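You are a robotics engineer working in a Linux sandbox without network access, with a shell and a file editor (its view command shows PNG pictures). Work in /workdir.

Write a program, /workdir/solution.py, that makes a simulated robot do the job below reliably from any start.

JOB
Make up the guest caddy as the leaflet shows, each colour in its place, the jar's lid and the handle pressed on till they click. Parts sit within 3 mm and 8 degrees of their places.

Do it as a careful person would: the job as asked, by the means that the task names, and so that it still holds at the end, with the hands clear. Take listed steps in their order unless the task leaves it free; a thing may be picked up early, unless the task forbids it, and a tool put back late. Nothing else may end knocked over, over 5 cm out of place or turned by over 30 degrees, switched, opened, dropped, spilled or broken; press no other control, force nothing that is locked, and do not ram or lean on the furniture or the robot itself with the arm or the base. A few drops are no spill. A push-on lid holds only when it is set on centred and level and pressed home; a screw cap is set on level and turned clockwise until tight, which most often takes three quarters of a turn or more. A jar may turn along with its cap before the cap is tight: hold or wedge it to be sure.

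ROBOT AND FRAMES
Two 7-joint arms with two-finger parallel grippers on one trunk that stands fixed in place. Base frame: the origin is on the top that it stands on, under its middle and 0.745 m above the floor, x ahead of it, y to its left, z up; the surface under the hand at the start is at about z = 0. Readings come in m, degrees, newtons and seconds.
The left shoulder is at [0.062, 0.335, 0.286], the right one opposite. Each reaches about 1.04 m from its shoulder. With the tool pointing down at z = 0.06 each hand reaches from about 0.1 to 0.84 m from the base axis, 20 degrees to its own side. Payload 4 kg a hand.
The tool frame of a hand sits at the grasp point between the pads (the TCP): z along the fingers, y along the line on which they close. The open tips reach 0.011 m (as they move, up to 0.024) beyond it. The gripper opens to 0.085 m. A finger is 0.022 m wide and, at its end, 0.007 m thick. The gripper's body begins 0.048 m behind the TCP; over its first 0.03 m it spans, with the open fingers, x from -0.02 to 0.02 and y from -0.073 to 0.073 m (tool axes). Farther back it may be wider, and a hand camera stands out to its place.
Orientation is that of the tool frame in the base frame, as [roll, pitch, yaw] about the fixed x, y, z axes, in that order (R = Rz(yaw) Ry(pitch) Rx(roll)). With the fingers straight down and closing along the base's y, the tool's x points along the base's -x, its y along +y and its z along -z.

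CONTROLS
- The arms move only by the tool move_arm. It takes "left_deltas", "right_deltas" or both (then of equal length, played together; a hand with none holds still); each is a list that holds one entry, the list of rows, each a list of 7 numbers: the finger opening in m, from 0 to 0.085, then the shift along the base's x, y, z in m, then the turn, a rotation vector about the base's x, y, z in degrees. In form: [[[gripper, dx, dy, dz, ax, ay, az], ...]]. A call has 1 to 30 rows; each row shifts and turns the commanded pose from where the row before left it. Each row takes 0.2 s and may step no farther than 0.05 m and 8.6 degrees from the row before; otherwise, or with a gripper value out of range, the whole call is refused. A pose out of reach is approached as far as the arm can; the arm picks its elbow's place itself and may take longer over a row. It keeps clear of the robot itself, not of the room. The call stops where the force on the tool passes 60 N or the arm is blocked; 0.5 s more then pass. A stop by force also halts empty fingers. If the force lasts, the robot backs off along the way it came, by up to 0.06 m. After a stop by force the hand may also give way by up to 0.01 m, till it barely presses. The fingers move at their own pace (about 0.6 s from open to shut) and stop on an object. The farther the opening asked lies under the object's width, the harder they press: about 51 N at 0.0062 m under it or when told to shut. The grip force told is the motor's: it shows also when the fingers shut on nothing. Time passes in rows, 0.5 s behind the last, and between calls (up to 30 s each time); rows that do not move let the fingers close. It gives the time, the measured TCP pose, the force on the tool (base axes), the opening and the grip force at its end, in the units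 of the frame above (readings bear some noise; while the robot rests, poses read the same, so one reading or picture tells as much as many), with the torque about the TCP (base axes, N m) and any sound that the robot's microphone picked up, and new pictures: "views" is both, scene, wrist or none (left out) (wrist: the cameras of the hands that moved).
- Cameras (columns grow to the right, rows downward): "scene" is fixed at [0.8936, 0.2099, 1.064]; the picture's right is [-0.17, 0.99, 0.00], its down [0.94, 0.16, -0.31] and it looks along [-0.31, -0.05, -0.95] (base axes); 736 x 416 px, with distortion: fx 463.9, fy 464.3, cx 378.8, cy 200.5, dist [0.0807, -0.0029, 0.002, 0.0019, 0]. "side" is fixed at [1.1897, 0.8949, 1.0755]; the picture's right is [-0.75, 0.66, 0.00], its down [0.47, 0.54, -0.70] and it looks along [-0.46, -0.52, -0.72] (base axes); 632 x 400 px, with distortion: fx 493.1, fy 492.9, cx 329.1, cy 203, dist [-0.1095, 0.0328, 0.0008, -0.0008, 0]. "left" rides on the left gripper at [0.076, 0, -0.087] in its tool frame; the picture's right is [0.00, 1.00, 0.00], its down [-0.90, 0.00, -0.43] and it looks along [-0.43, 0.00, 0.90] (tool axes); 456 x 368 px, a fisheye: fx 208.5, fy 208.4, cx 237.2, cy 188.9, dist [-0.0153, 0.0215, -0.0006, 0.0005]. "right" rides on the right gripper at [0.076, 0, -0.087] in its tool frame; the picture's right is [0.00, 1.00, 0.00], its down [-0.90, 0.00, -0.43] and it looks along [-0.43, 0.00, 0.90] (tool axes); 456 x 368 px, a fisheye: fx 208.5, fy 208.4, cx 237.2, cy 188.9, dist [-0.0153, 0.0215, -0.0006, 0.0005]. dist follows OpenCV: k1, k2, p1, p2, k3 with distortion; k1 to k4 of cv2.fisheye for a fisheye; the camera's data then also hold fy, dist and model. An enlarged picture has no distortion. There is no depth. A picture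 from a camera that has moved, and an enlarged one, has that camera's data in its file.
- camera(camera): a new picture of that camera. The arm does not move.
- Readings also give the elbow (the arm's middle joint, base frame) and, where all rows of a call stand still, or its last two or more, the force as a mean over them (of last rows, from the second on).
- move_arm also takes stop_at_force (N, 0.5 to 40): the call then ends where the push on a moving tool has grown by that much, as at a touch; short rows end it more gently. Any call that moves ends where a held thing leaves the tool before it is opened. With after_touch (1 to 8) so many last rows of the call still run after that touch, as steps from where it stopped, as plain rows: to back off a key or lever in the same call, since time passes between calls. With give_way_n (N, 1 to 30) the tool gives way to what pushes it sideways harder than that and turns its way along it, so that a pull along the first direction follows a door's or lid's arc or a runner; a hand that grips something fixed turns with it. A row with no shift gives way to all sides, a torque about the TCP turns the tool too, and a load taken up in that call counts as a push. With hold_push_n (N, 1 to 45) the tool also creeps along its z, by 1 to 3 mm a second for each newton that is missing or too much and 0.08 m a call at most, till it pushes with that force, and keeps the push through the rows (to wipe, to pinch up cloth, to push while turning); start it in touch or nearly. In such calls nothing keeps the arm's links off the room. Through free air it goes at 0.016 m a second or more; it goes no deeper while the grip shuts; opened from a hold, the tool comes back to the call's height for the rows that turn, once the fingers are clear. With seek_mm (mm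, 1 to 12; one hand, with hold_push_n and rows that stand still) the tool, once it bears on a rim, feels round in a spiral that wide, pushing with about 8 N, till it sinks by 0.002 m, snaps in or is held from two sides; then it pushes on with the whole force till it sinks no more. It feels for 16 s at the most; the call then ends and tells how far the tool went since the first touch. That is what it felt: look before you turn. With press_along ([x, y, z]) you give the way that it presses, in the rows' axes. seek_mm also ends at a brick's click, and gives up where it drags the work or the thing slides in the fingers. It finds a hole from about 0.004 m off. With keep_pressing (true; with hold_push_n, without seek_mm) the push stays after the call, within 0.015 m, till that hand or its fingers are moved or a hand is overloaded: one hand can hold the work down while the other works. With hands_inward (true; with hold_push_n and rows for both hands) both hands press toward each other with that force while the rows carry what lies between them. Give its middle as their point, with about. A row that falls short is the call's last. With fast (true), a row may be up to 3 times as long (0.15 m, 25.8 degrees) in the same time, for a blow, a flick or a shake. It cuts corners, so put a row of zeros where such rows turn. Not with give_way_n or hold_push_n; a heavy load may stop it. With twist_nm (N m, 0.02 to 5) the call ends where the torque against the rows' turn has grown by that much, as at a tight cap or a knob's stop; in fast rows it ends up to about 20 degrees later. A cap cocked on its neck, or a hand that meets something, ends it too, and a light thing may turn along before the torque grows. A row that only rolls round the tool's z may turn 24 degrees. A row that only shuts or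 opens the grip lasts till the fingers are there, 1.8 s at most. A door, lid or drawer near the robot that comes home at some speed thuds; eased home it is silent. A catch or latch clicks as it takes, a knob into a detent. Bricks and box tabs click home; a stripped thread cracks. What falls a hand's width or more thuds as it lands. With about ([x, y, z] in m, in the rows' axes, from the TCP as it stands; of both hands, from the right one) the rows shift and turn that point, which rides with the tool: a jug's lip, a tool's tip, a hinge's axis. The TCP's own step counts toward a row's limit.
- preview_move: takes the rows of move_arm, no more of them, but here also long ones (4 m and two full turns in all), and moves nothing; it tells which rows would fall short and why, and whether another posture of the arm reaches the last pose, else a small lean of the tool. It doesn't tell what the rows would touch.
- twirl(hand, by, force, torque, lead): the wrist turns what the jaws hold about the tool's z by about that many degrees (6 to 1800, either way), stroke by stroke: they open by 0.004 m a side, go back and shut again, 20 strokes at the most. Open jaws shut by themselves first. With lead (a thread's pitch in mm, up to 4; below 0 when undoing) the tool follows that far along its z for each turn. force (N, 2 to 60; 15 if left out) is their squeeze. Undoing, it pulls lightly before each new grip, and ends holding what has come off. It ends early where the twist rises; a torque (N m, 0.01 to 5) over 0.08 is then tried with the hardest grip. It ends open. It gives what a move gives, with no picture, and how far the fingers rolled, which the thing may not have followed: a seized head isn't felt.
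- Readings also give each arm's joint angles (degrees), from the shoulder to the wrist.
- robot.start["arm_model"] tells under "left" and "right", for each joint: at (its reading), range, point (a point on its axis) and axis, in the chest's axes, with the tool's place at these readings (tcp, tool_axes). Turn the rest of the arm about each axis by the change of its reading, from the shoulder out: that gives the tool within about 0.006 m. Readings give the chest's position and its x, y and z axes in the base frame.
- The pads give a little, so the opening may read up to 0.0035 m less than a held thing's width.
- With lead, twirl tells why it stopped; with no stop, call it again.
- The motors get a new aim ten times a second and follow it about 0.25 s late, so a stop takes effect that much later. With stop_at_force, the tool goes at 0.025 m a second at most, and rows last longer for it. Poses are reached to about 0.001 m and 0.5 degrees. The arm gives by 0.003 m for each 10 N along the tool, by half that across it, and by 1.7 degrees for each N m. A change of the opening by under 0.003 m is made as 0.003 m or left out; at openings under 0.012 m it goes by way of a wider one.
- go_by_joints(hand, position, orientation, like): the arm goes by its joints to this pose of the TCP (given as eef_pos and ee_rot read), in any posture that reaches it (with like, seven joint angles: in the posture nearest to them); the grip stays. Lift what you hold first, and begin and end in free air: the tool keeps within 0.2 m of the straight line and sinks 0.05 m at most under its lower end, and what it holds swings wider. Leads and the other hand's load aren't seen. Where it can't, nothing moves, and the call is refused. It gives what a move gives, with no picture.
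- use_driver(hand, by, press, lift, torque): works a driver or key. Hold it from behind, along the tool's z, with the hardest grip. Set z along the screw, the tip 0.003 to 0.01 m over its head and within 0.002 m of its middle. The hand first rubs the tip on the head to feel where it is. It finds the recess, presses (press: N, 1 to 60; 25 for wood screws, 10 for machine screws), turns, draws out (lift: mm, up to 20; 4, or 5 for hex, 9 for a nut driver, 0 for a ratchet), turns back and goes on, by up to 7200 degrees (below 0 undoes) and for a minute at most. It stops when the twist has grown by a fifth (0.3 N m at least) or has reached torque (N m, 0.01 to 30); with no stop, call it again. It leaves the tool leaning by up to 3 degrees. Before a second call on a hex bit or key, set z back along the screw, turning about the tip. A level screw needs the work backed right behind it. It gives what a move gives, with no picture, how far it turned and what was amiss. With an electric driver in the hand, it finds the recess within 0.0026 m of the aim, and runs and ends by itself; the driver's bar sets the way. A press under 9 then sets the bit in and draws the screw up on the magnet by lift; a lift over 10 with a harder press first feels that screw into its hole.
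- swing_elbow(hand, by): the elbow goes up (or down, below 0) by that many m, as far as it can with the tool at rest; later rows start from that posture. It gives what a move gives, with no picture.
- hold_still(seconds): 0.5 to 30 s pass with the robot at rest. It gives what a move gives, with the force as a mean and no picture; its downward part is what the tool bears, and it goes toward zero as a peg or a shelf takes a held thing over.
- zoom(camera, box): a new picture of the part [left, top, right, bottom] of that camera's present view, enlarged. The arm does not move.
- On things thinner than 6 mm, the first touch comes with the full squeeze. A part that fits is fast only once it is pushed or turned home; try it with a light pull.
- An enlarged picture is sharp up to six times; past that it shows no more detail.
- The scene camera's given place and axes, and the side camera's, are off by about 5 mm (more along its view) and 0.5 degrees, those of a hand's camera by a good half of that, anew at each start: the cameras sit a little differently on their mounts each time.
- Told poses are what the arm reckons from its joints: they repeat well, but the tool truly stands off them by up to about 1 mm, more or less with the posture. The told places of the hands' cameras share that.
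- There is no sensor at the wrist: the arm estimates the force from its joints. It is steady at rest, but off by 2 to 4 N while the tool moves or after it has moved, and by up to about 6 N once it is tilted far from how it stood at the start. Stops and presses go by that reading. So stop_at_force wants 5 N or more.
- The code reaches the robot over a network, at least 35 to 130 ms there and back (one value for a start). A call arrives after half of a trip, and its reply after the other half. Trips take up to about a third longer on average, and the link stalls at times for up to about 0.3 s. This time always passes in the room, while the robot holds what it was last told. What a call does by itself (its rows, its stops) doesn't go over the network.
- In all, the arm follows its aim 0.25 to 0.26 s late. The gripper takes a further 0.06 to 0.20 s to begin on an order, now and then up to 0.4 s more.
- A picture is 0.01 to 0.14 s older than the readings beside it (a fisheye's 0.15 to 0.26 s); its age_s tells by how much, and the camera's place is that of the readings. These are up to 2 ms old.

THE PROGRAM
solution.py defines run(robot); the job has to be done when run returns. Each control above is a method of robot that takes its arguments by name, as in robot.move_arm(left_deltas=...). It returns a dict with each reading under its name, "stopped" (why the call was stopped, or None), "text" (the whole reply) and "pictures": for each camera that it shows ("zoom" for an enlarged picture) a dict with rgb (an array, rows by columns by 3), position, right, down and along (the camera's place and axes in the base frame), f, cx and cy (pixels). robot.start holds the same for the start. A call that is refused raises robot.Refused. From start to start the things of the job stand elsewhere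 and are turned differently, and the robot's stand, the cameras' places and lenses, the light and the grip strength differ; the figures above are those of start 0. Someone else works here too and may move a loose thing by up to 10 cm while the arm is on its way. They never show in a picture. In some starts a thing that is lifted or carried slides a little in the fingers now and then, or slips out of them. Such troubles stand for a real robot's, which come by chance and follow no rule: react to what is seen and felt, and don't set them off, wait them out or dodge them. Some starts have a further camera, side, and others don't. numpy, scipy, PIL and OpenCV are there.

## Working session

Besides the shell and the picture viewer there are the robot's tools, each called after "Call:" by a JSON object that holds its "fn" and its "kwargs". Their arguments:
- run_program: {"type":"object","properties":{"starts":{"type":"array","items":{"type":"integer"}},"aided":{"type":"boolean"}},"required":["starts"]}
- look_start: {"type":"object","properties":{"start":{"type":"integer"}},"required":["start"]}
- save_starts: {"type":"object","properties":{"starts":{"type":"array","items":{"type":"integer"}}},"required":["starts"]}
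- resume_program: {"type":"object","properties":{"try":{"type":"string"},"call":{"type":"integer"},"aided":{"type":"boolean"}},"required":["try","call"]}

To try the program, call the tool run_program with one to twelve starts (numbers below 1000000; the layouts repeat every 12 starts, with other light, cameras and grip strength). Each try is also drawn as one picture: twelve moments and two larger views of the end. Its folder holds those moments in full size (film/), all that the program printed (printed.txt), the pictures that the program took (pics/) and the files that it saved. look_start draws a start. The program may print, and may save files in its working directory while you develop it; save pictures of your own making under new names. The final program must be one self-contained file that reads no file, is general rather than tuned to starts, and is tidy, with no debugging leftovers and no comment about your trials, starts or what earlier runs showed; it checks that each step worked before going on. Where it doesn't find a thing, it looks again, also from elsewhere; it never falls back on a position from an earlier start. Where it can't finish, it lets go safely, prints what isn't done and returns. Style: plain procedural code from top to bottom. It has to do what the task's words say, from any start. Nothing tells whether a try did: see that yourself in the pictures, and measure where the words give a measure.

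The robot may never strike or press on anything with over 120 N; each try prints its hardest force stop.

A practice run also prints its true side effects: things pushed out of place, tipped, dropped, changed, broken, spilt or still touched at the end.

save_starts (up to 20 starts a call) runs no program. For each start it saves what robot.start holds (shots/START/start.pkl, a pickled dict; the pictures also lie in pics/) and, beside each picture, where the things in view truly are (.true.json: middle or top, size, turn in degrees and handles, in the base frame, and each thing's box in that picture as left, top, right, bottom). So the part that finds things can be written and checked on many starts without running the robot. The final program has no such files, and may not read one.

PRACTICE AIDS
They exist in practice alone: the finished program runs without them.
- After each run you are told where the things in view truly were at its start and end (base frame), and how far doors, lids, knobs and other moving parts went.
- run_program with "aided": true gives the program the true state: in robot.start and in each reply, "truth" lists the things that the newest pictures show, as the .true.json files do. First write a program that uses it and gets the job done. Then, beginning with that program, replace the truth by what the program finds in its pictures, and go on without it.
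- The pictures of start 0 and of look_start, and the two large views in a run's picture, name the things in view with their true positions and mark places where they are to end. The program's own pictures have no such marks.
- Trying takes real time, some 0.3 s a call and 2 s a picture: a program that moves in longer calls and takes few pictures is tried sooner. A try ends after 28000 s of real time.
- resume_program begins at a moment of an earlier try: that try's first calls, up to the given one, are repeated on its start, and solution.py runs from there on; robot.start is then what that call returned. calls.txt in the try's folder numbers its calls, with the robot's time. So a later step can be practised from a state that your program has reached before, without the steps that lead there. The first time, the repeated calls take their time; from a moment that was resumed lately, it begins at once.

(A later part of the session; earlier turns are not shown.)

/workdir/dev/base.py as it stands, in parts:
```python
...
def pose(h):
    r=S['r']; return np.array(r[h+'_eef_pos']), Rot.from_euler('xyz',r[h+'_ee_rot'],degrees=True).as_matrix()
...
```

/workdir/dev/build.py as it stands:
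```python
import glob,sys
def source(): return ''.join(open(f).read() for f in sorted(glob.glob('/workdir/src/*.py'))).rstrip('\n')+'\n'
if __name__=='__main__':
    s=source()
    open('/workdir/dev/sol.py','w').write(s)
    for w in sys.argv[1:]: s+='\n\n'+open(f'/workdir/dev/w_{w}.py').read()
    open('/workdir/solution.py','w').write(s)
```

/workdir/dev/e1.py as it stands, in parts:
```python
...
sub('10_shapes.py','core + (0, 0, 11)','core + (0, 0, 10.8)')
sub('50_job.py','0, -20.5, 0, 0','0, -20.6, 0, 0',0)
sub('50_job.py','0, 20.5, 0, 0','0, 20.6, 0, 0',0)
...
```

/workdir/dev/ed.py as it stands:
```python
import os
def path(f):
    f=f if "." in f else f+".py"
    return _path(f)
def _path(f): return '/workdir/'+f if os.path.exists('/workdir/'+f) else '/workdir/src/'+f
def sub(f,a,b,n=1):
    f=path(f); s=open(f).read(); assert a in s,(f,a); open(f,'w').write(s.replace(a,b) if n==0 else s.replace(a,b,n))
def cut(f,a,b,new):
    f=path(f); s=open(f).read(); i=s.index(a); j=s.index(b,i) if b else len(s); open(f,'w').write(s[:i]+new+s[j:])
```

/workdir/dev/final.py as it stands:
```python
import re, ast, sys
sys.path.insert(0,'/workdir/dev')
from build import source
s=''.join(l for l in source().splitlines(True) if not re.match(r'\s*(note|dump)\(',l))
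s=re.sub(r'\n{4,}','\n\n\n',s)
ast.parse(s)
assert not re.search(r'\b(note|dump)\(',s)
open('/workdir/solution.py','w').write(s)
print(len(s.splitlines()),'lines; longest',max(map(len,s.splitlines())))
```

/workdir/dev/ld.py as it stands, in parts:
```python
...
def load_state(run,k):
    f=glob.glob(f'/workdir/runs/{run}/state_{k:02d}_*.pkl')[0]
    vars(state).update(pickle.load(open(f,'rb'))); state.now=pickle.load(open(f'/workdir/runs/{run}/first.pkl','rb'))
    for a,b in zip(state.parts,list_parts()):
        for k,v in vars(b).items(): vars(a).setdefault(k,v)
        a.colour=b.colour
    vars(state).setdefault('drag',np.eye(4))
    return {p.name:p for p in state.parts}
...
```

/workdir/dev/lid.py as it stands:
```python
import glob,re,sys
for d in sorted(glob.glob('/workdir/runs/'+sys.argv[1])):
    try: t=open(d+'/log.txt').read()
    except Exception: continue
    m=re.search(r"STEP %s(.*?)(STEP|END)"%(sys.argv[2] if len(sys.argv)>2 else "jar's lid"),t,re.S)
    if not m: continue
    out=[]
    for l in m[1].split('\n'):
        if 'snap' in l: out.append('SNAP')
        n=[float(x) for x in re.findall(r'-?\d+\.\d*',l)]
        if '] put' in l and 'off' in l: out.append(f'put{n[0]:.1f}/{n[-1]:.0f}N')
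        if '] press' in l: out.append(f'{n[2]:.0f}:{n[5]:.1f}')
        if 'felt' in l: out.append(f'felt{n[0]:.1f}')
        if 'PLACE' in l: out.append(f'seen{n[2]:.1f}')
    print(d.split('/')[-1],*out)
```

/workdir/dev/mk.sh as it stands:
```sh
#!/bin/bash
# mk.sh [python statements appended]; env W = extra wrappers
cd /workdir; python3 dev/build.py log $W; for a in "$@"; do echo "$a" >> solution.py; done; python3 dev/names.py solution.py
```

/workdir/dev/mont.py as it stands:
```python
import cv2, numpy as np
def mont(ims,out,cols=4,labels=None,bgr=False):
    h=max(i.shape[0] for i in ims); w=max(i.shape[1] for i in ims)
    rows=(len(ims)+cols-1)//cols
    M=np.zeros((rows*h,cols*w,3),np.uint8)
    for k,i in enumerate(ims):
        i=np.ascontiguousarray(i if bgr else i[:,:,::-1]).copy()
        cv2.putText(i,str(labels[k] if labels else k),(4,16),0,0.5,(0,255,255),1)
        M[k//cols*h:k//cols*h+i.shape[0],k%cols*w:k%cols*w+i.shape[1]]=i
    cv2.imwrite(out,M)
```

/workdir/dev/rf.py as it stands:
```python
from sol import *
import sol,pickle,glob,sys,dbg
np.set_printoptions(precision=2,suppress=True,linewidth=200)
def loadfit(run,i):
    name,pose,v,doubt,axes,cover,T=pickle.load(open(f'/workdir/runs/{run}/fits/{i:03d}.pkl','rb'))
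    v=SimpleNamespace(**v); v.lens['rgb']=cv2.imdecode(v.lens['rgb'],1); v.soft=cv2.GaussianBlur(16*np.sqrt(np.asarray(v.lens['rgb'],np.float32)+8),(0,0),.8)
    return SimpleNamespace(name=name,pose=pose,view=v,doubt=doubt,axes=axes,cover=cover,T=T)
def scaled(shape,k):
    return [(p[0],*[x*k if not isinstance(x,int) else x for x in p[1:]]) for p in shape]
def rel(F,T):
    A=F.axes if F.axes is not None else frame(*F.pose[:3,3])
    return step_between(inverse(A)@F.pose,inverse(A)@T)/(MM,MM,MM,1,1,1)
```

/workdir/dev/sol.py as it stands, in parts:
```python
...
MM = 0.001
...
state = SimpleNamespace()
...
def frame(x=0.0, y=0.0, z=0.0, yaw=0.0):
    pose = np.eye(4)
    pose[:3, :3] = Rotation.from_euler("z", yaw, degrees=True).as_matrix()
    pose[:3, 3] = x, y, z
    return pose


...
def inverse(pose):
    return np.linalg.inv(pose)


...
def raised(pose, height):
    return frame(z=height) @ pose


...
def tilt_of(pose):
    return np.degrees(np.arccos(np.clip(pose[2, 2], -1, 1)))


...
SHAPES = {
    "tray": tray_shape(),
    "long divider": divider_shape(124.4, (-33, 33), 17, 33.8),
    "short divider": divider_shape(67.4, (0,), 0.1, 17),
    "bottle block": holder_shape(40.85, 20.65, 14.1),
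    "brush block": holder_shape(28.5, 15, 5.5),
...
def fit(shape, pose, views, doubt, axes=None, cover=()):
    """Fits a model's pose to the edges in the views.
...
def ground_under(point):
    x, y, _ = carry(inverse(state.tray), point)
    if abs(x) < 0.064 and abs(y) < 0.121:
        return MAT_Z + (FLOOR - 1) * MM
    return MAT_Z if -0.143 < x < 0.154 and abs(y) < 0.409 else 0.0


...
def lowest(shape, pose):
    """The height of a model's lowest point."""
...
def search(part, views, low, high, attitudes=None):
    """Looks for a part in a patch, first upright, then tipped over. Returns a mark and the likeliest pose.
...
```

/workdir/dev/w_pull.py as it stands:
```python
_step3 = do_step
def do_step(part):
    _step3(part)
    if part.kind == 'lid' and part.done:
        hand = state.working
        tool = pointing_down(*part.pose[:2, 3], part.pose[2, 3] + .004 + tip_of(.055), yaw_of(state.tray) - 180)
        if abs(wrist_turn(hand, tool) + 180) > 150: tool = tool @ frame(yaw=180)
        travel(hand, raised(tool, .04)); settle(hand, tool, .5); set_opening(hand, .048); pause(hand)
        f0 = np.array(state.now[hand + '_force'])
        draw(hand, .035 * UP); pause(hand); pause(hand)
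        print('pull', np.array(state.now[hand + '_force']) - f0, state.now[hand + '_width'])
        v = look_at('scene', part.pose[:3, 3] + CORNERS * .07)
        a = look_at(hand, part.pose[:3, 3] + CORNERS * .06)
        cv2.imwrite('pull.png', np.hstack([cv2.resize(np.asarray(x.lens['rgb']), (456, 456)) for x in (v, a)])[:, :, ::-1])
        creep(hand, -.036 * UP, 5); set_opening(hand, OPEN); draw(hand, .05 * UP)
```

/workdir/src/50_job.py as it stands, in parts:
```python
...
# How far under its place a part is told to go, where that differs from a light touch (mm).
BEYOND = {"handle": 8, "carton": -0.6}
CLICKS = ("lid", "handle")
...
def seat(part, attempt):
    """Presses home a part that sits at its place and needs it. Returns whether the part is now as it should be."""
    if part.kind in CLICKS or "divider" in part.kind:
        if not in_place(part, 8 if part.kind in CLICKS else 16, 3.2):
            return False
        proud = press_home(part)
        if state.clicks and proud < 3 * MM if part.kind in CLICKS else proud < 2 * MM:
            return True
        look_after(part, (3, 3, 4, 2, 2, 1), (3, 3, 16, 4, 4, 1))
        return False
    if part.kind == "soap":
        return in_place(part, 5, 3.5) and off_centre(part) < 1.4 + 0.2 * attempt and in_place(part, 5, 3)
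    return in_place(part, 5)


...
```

```bash
cd /workdir; python3 dev/lid.py '037*'; python3 -c "
import cv2,numpy as np
cv2.imwrite('dev/a.png',np.vstack([cv2.imread(f'runs/037_start{s}/pull.png') for s in (37,39,47)]))"; python3 dev/final.py
```

```text
037_start37 put0.8/5N 1:1.4 2:1.3 6:1.2 8:1.1 SNAP 10:-0.0 felt0.9 seen1.0
037_start39 put1.0/3N 1:1.1 3:1.0 7:0.9 10:0.8 SNAP 12:-0.1 felt0.6 seen0.8
037_start47 put0.8/6N 0:0.9 3:0.8 6:0.7 9:0.6 SNAP 11:-0.5 felt0.3 seen0.8
2236 lines; longest 146
```

View /workdir/dev/a.png

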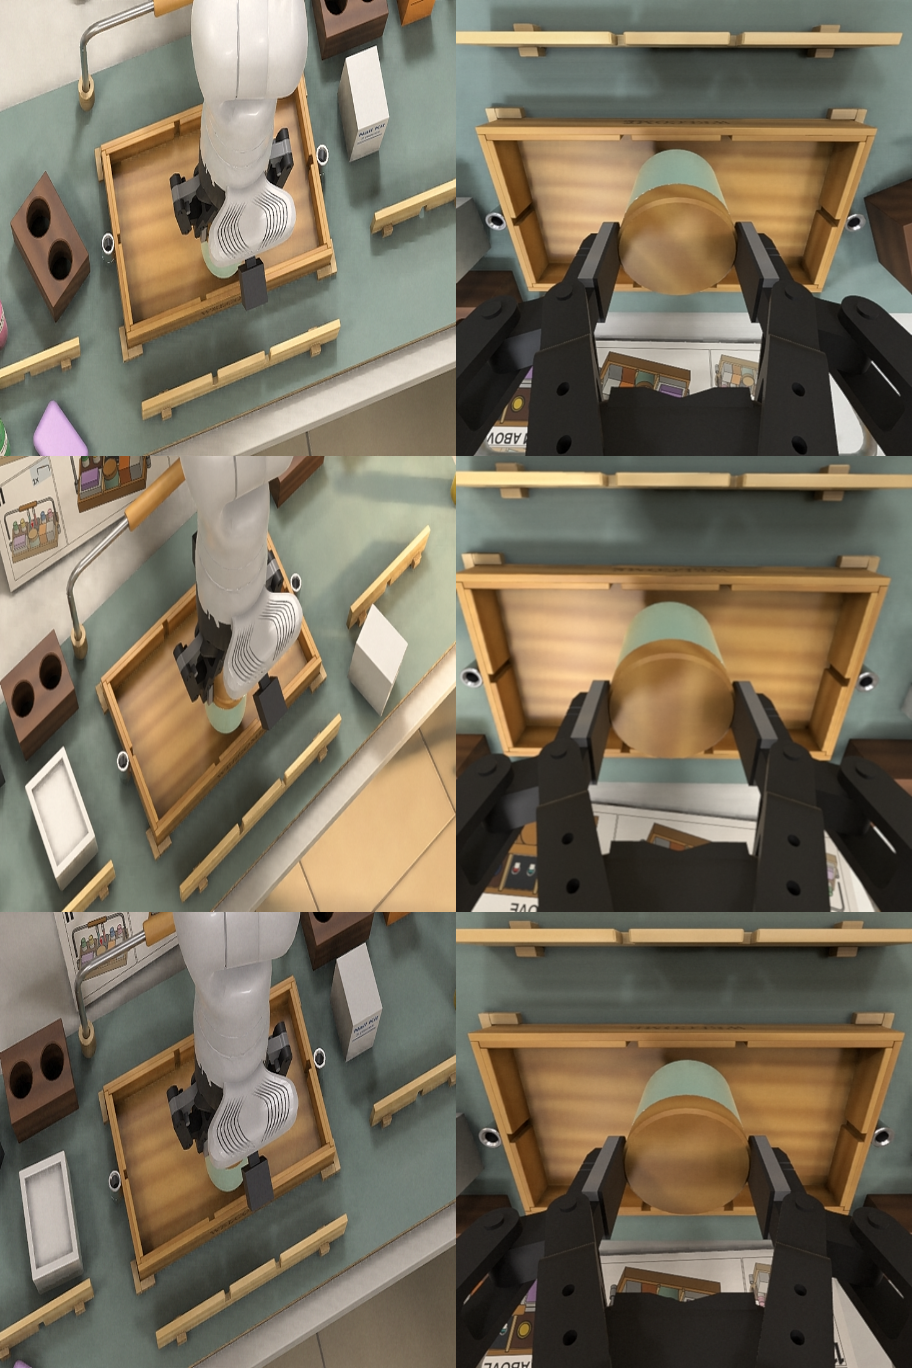

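```bash
cd /workdir; for s in 6 9; do sed -n "/STEP jar's lid/,/STEP orange/p" runs/015_start$s/log.txt | grep -v "  at \|search\|doubted\|\] press" | cut -c1-120 | sed 's/  */ /g' | head -22; echo; done; ls runs/015_start6 runs/015_start6/fits | head -30 | tr '\n' ' '
```

```text
[451] STEP jar's lid t 847.4 real 1049
[451] plan jar's lid False left 0.055 0.068 14.3026
[457] fit 93 take lid 0.86 [ 0.79 -1.86 0.23 -0.03 0.15 -0. ]
[465] grip 54.8 37.7
[468] fit 94 measure_in_hand lid 0.96 [-0.28 -0.58 0.01 0.18 0.16 -0.01]
[474] fit 95 let_go lid 0.86 [ 0.43 0.07 0.21 -0.04 0.1 -0. ]
[474] plan jar's lid True left 0.055 0.068 15.8232
[477] fit 96 take lid 0.99 [-0.1 -0.45 -0.21 -0.02 0.1 -0. ]
[485] grip 54.8 38.2
[489] fit 97 measure_in_hand lid 0.87 [ 0.46 -0.98 -0.28 0.14 0.02 0.01]
[490] fit 98 measure_host jar 0.8 [-0.17 -0.05 0.19 -0. -0.02 0. ]
[496] put jar's lid short 1.7057 off [ 0.29 -0.74 1.71 -0.1 -0.02 -0.11] [-1.4, 1.1, 6.5]
[500] fit 99 let_go lid 0.96 [-0.32 0.1 0.15 -0.01 0.01 -0. ]
[500] before [ 0.15 -0.48 1.86 -0.1 -0.01 -0.11]
[505] ! move_arm ['heard: snap', 'stopped in row 5 (left hand): touch']
[524] fit 100 press_home lid 0.95 [-3.34 -0.97 -0.01 0.01 -0.24 0. ]
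[524] PLACE jar's lid False [-2.9 -1.21 1.85 -0.05 -0.31 -0.11]
[524] plan jar's lid True left 0.055 0.068 15.8191
[527] fit 101 take lid 0.95 [-0.24 0.04 0.06 0.01 0.17 -0. ]
[532] grip 54.8 33.4
[536] fit 102 measure_in_hand lid 0.91 [-0.32 -0.85 0.26 0.08 -0.13 -0. ]
[537] fit 103 measure_host jar 0.52 [-1.89 0.33 -0.16 -0.01 0.01 -0. ]

[470] STEP jar's lid t 901.4 real 1100
[470] plan jar's lid True left 0.055 0.068 15.3232
[473] fit 97 take lid 0.92 [-1.74 -0.64 0.12 -0.1 0.01 -0. ]
[479] grip 54.9 26.3
[483] fit 98 measure_in_hand lid 0.95 [ 0.22 0.58 0.39 0.08 -0.02 -0. ]
[484] fit 99 measure_host jar 0.93 [ 0.18 -0.18 0.03 -0. 0. -0. ]
[490] put jar's lid short 1.4144 off [ 0.96 -0.41 1.41 0.1 -0.16 -0.24] [-3.2, 0.3, 6.6]
[494] fit 100 let_go lid 0.91 [-0.44 0.33 0.75 -0.13 0.13 -0. ]
[494] before [ 0.59 -0.03 2.17 -0.02 -0.04 -30.24]
[497] ! move_arm ['heard: snap', 'stopped in row 5 (left hand): touch']
[515] fit 101 press_home lid 0.94 [-3.29 1.06 0.5 0.27 -0.14 0. ]
[515] PLACE jar's lid False [ -2.69 1.03 2.67 0.28 -0.11 -30.24]
[515] plan jar's lid True left 0.055 0.068 15.8298
[518] fit 102 take lid 0.91 [ 0.15 -1.01 -0.43 -0.06 -0.04 -0. ]
[525] grip 54.9 25.9
[529] fit 103 measure_in_hand lid 0.96 [ 0.14 -0.04 -0.23 -0.03 -0.11 -0. ]
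[530] fit 104 measure_host jar 0.45 [-1.54 0.58 -0.3 0.01 0.02 -0. ]
[536] put jar's lid short 2.2704 off [ 0.58 -0.38 2.27 0.1 0.02 0.26] [-3.6, -0.7, 7.1]
[540] fit 105 let_go lid 0.91 [ 0.01 0.25 0.07 -0. -0.09 0. ]
[540] before [ 0.58 -0.09 2.34 0.11 -0.04 -29.74]
[543] ! move_arm ['stopped in row 5 (left hand): touch']
[561] fit 106 press_home lid 0.93 [-3.44 1.48 0.07 0.01 -0.26 0. ]

runs/015_start6: calls.txt film film.png first.pkl fits log.txt pics printed.txt solution.py state_00_call37.pkl state_01_call64.pkl state_02_call93.pkl state_03_call117.pkl state_04_call143.pkl state_05_call168.pkl state_06_call209.pkl state_07_call250.pkl state_08_call276.pkl state_09_call298.pkl state_10_call323.pkl state_11_call349.pkl state_12_call376.pkl state_13_call400.pkl state_14_call426.pkl state_15_call451.pkl state_16_call570.pkl state_17_call594.pkl state_18_call618.pkl  
```

```bash
cd /workdir/dev; python3 - <<'E'
import cv2
from mont import mont
ims=[cv2.imread(f'/workdir/runs/015_start{s}/fits/{i:03d}.jpg') for s,i in ((6,98),(6,103),(9,99),(9,104))]
mont(ims,'a.png',4,['6 before','6 after snap','9 before','9 after snap'],bgr=True)
E
```

```text
(no output)
```

View /workdir/dev/a.png

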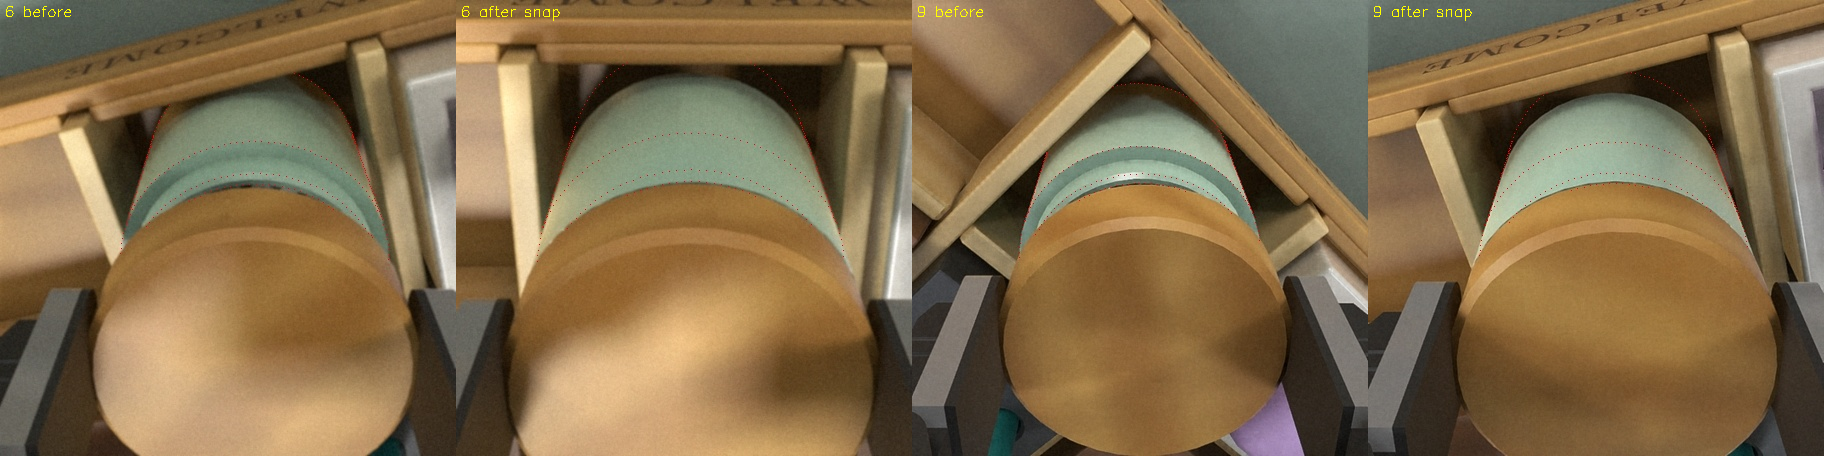

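```bash
cd /workdir/dev; cat > /tmp/e.py <<'E'
import sys; sys.path.insert(0,'/workdir/dev')
from ed import *
sub('50_job.py','''        if state.clicks and proud < 3 * MM if part.kind in CLICKS else proud < 2 * MM:
''','''        if state.clicks if part.kind in CLICKS else proud < 2 * MM:
''')
sub('50_job.py','''BEYOND = {"handle": 8, "carton": -0.6}''','''BEYOND = {"handle": 8, "lid": 0.3, "carton": -0.6}''')
E
python3 /tmp/e.py; cd ..; dev/mk.sh; cd dev; cat > t30.py <<'E'
from ld import *
from rf import loadfit
import re
mid=frame(z=.017)
for d in sorted(glob.glob('/workdir/runs/036_*')):
    run=d.split('/')[-1]; load_state(run,3); last=None
    for l in open(d+'/log.txt'):
        m=re.search(r'\[(\d+)\].*fit (\d+) look_after (\w+ divider) ([\d.]+)',l)
        if m and m[1]!=last and int(m[1])<230:
            last=m[1]; F=loadfit(run,int(m[2])); shape=SHAPES[m[3]]; P=F.pose
            sunk=raised(P,ground_under(P[:3,3])-lowest(shape,P))
            fits=[fit(shape,pose,[F.view],doubt,pose@mid,F.cover) for pose in (P,sunk,raised(sunk,.016)) for doubt in ((1.5,1.5,2,1,1,1),(3,4,12,7,1.5,2))]
            T,s=max(fits,key=lambda f:f[1]-10*np.linalg.norm((f[0]-P)[:3,3]))
            t=inverse(state.tray)@T; print(run[-2:],m[3][0],round(s,2),(t@mid)[:3,3]/MM,round(tilt_of(t),1))
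E
python3 t30.py; sed -n '/STEP left short/,/STEP right short/p' ../runs/036_start38/log.txt | grep "put\|measure" | cut -c1-130;  sed -n '/STEP right short/,/STEP left bottle/p' ../runs/036_start46/log.txt | grep -v "  at " | cut -c1-130 | head -24
```

```text
37 l 0.97 [ 0.27  0.01 23.38] 0.2
37 s 0.91 [  0.24 -33.47  22.6 ] 0.5
37 s 0.92 [ 0.14 32.33 23.47] 0.1
37 s 0.96 [ 0.21 33.89 26.11] 1.2
38 l 0.92 [ 0.49  0.72 23.08] 0.3
38 s 0.93 [  1.15 -32.33  22.42] 0.2
38 s 0.94 [ 1.44 33.02 23.18] 0.2
38 s 0.9 [ 0.97 32.59 26.7 ] 5.5
39 l 0.91 [ 0.1   0.09 22.91] 0.2
39 s 0.94 [ -0.02 -33.28  22.39] 0.1
39 s 0.94 [ 0.41 31.4  24.58] 0.4
40 l 0.96 [-0.25  0.5  23.1 ] 0.1
40 s 0.96 [  0.28 -32.08  22.56] 0.5
40 s 0.99 [-51.11 239.53  16.87] 0.3
40 s 0.94 [ 0.4  32.59 23.07] 0.1
41 l 0.99 [ 0.05 -7.19 20.61] 0.9
41 s 0.96 [  0.19 -40.89  20.2 ] 0.9
41 s 0.92 [-0.18 25.77 19.05] 0.8
41 s 0.87 [ 0.14 24.97 23.88] 3.9
42 l 0.99 [-0.17 -1.   22.79] 0.1
42 s 0.95 [ -0.33 -34.07  22.33] 0.1
42 s 0.98 [ 0.25 32.59 22.7 ] 0.1
42 s 0.96 [ 0.33 32.51 22.31] 0.1
43 l 0.83 [ 0.05  0.4  23.29] 0.2
43 s 0.98 [  0.03 -32.92  22.27] 0.3
43 s 0.98 [ 0.08 33.04 22.65] 0.1
43 s 0.99 [ 0.14 33.29 22.32] 0.1
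44 l 0.98 [ 0.96  0.56 24.49] 0.7
44 s 0.94 [  0.75 -33.72  22.52] 0.5
44 s 0.96 [ 59.15 258.37  16.83] 0.4
44 s 0.95 [ 0.81 32.88 23.11] 0.3
45 l 0.95 [-0.24  0.68 22.96] 0.2
46 l 0.96 [121.85  -0.05  17.03] 0.6
46 l 0.96 [ 0.63  0.21 23.48] 0.4
46 s 0.98 [  0.68 -32.65  22.77] 0.1
46 s 0.91 [-0.29 32.01 37.83] 6.8
46 s 0.99 [ 0.43 32.34 23.11] 0.3
47 l 0.97 [ 0.21 -0.34 22.97] 0.3
47 s 0.97 [ -1.92 -33.01  22.91] 0.1
47 s 0.92 [-0.22 32.9  23.17] 0.2
48 l 0.98 [-0.29  0.14 23.33] 0.1
48 s 0.99 [ -0.5  -33.47  24.77] 0.6
48 s 0.96 [-0.63 33.29 24.26] 0.4
[131]    fit 18 measure_in_hand short divider 0.89 [-0.24 -0.68  0.32 -0.17 -0.06 -0.03]
[132]    fit 19 measure_hosts tray 0.9 [ 0.17  0.18 -0.02  0.01 -0.01  0.04]
[137] put left short divider short 22.2757 slide 0.0 off [ 0.14  0.7  22.28  0.06  0.03 -0.02] [-1.7, 0.4, 0.1]
[140]    fit 20 measure_in_hand short divider 0.89 [-0.13  0.05  0.18 -0.13  0.88  0.03]
[141]    fit 21 measure_hosts tray 0.93 [ 0.16  0.21  0.08  0.01 -0.01  0.02]
[147] put left short divider short 22.8246 slide 0.0 off [ 0.01  0.71 22.82  0.19  0.21  0.13] [-1.9, 2.2, 1.4]
[150]    fit 22 measure_in_hand short divider 0.97 [ 0.07 -0.05  0.26 -0.02  0.83 -0.04]
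[151]    fit 23 measure_hosts tray 0.93 [ 0.02  0.06 -0.14 -0.   -0.01 -0.01]
[157] put left short divider short 0.5037 slide 0.0 off [-0.11  0.63  0.5   0.24  0.14  0.08] [-3.8, -0.9, 5.1]
[161] STEP right short divider t 289.9 real 684
[161] plan right short divider place left 0.006 0.019 15.1284
[169]    fit 30 grip short divider 1.0 [ 0.04 -0.13 -0.28  0.11 -0.13 -0.21]
[176] grip 6.1 42.4
[181]    fit 31 measure_in_hand short divider 0.99 [ 0.52 -0.14 -0.04 -0.08 -0.11 -0.06]
[182]    fit 32 measure_hosts tray 0.9 [ 0.12  0.17  0.12  0.   -0.01 -0.03]
[186]   ! move_arm ['stopped in row 15 (left hand): touch']
[186] put right short divider short 14.457
[187]   ! move_arm ['stopped in row 5 (left hand): touch']
[187] put right short divider short 0.0 slide 0.0 off [ 0.   -0.33 12.76  0.12 -0.55  0.1 ] [-1.4, 0.2, 1.4]
[194]    fit 33 look_after short divider 0.48 [ 0.2   0.6  -0.66  0.03 -0.2  -0.35]
[194]    fit 34 look_after short divider 0.91 [ 1.26 -0.83  2.   -0.17 -6.2  -0.68]
[194]    fit 35 look_after short divider 0.31 [ 0.    0.16 -0.09  0.01 -0.04 -0.09]
[194]    fit 36 look_after short divider 0.89 [ 1.3  -0.95 14.92 -0.02 -6.03 -0.77]
[194]    fit 37 look_after short divider 0.43 [ 0.17  1.1  -1.24 -0.03 -0.13 -0.21]
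[194]    fit 38 look_after short divider 0.92 [ 1.26 -0.78 -0.67 -0.15 -6.27 -0.65]
[194] plan right short divider place left 0.006 0.019 15.7709
[202]    fit 39 grip short divider 1.0 [-0.65  0.95 -0.52 -0.07 -0.18  0.61]
[210] grip 6.1 42.5
[214]    fit 40 measure_in_hand short divider 0.97 [-0.34 -0.31  0.15 -0.57  0.23 -0.04]
[215]    fit 41 measure_hosts tray 0.89 [-0.08  0.02  0.04 -0.   -0.01  0.03]
[221] put right short divider short 0.0957 slide 0.0 off [ 0.44 -0.04  0.1  -0.26  0.18 -0.15] [-1.2, 0.9, 7.1]
[228]    fit 42 look_after short divider 0.98 [ 0.07 -0.48  0.07 -0.01 -0.04 -0.05]
[228]    fit 43 look_after short divider 0.98 [ 0.1  -0.64 -0.15 -0.08 -0.19  0.  ]
```

```bash
cd /workdir; cp -r src dev/src_bak9
```

```text
(no output)
```

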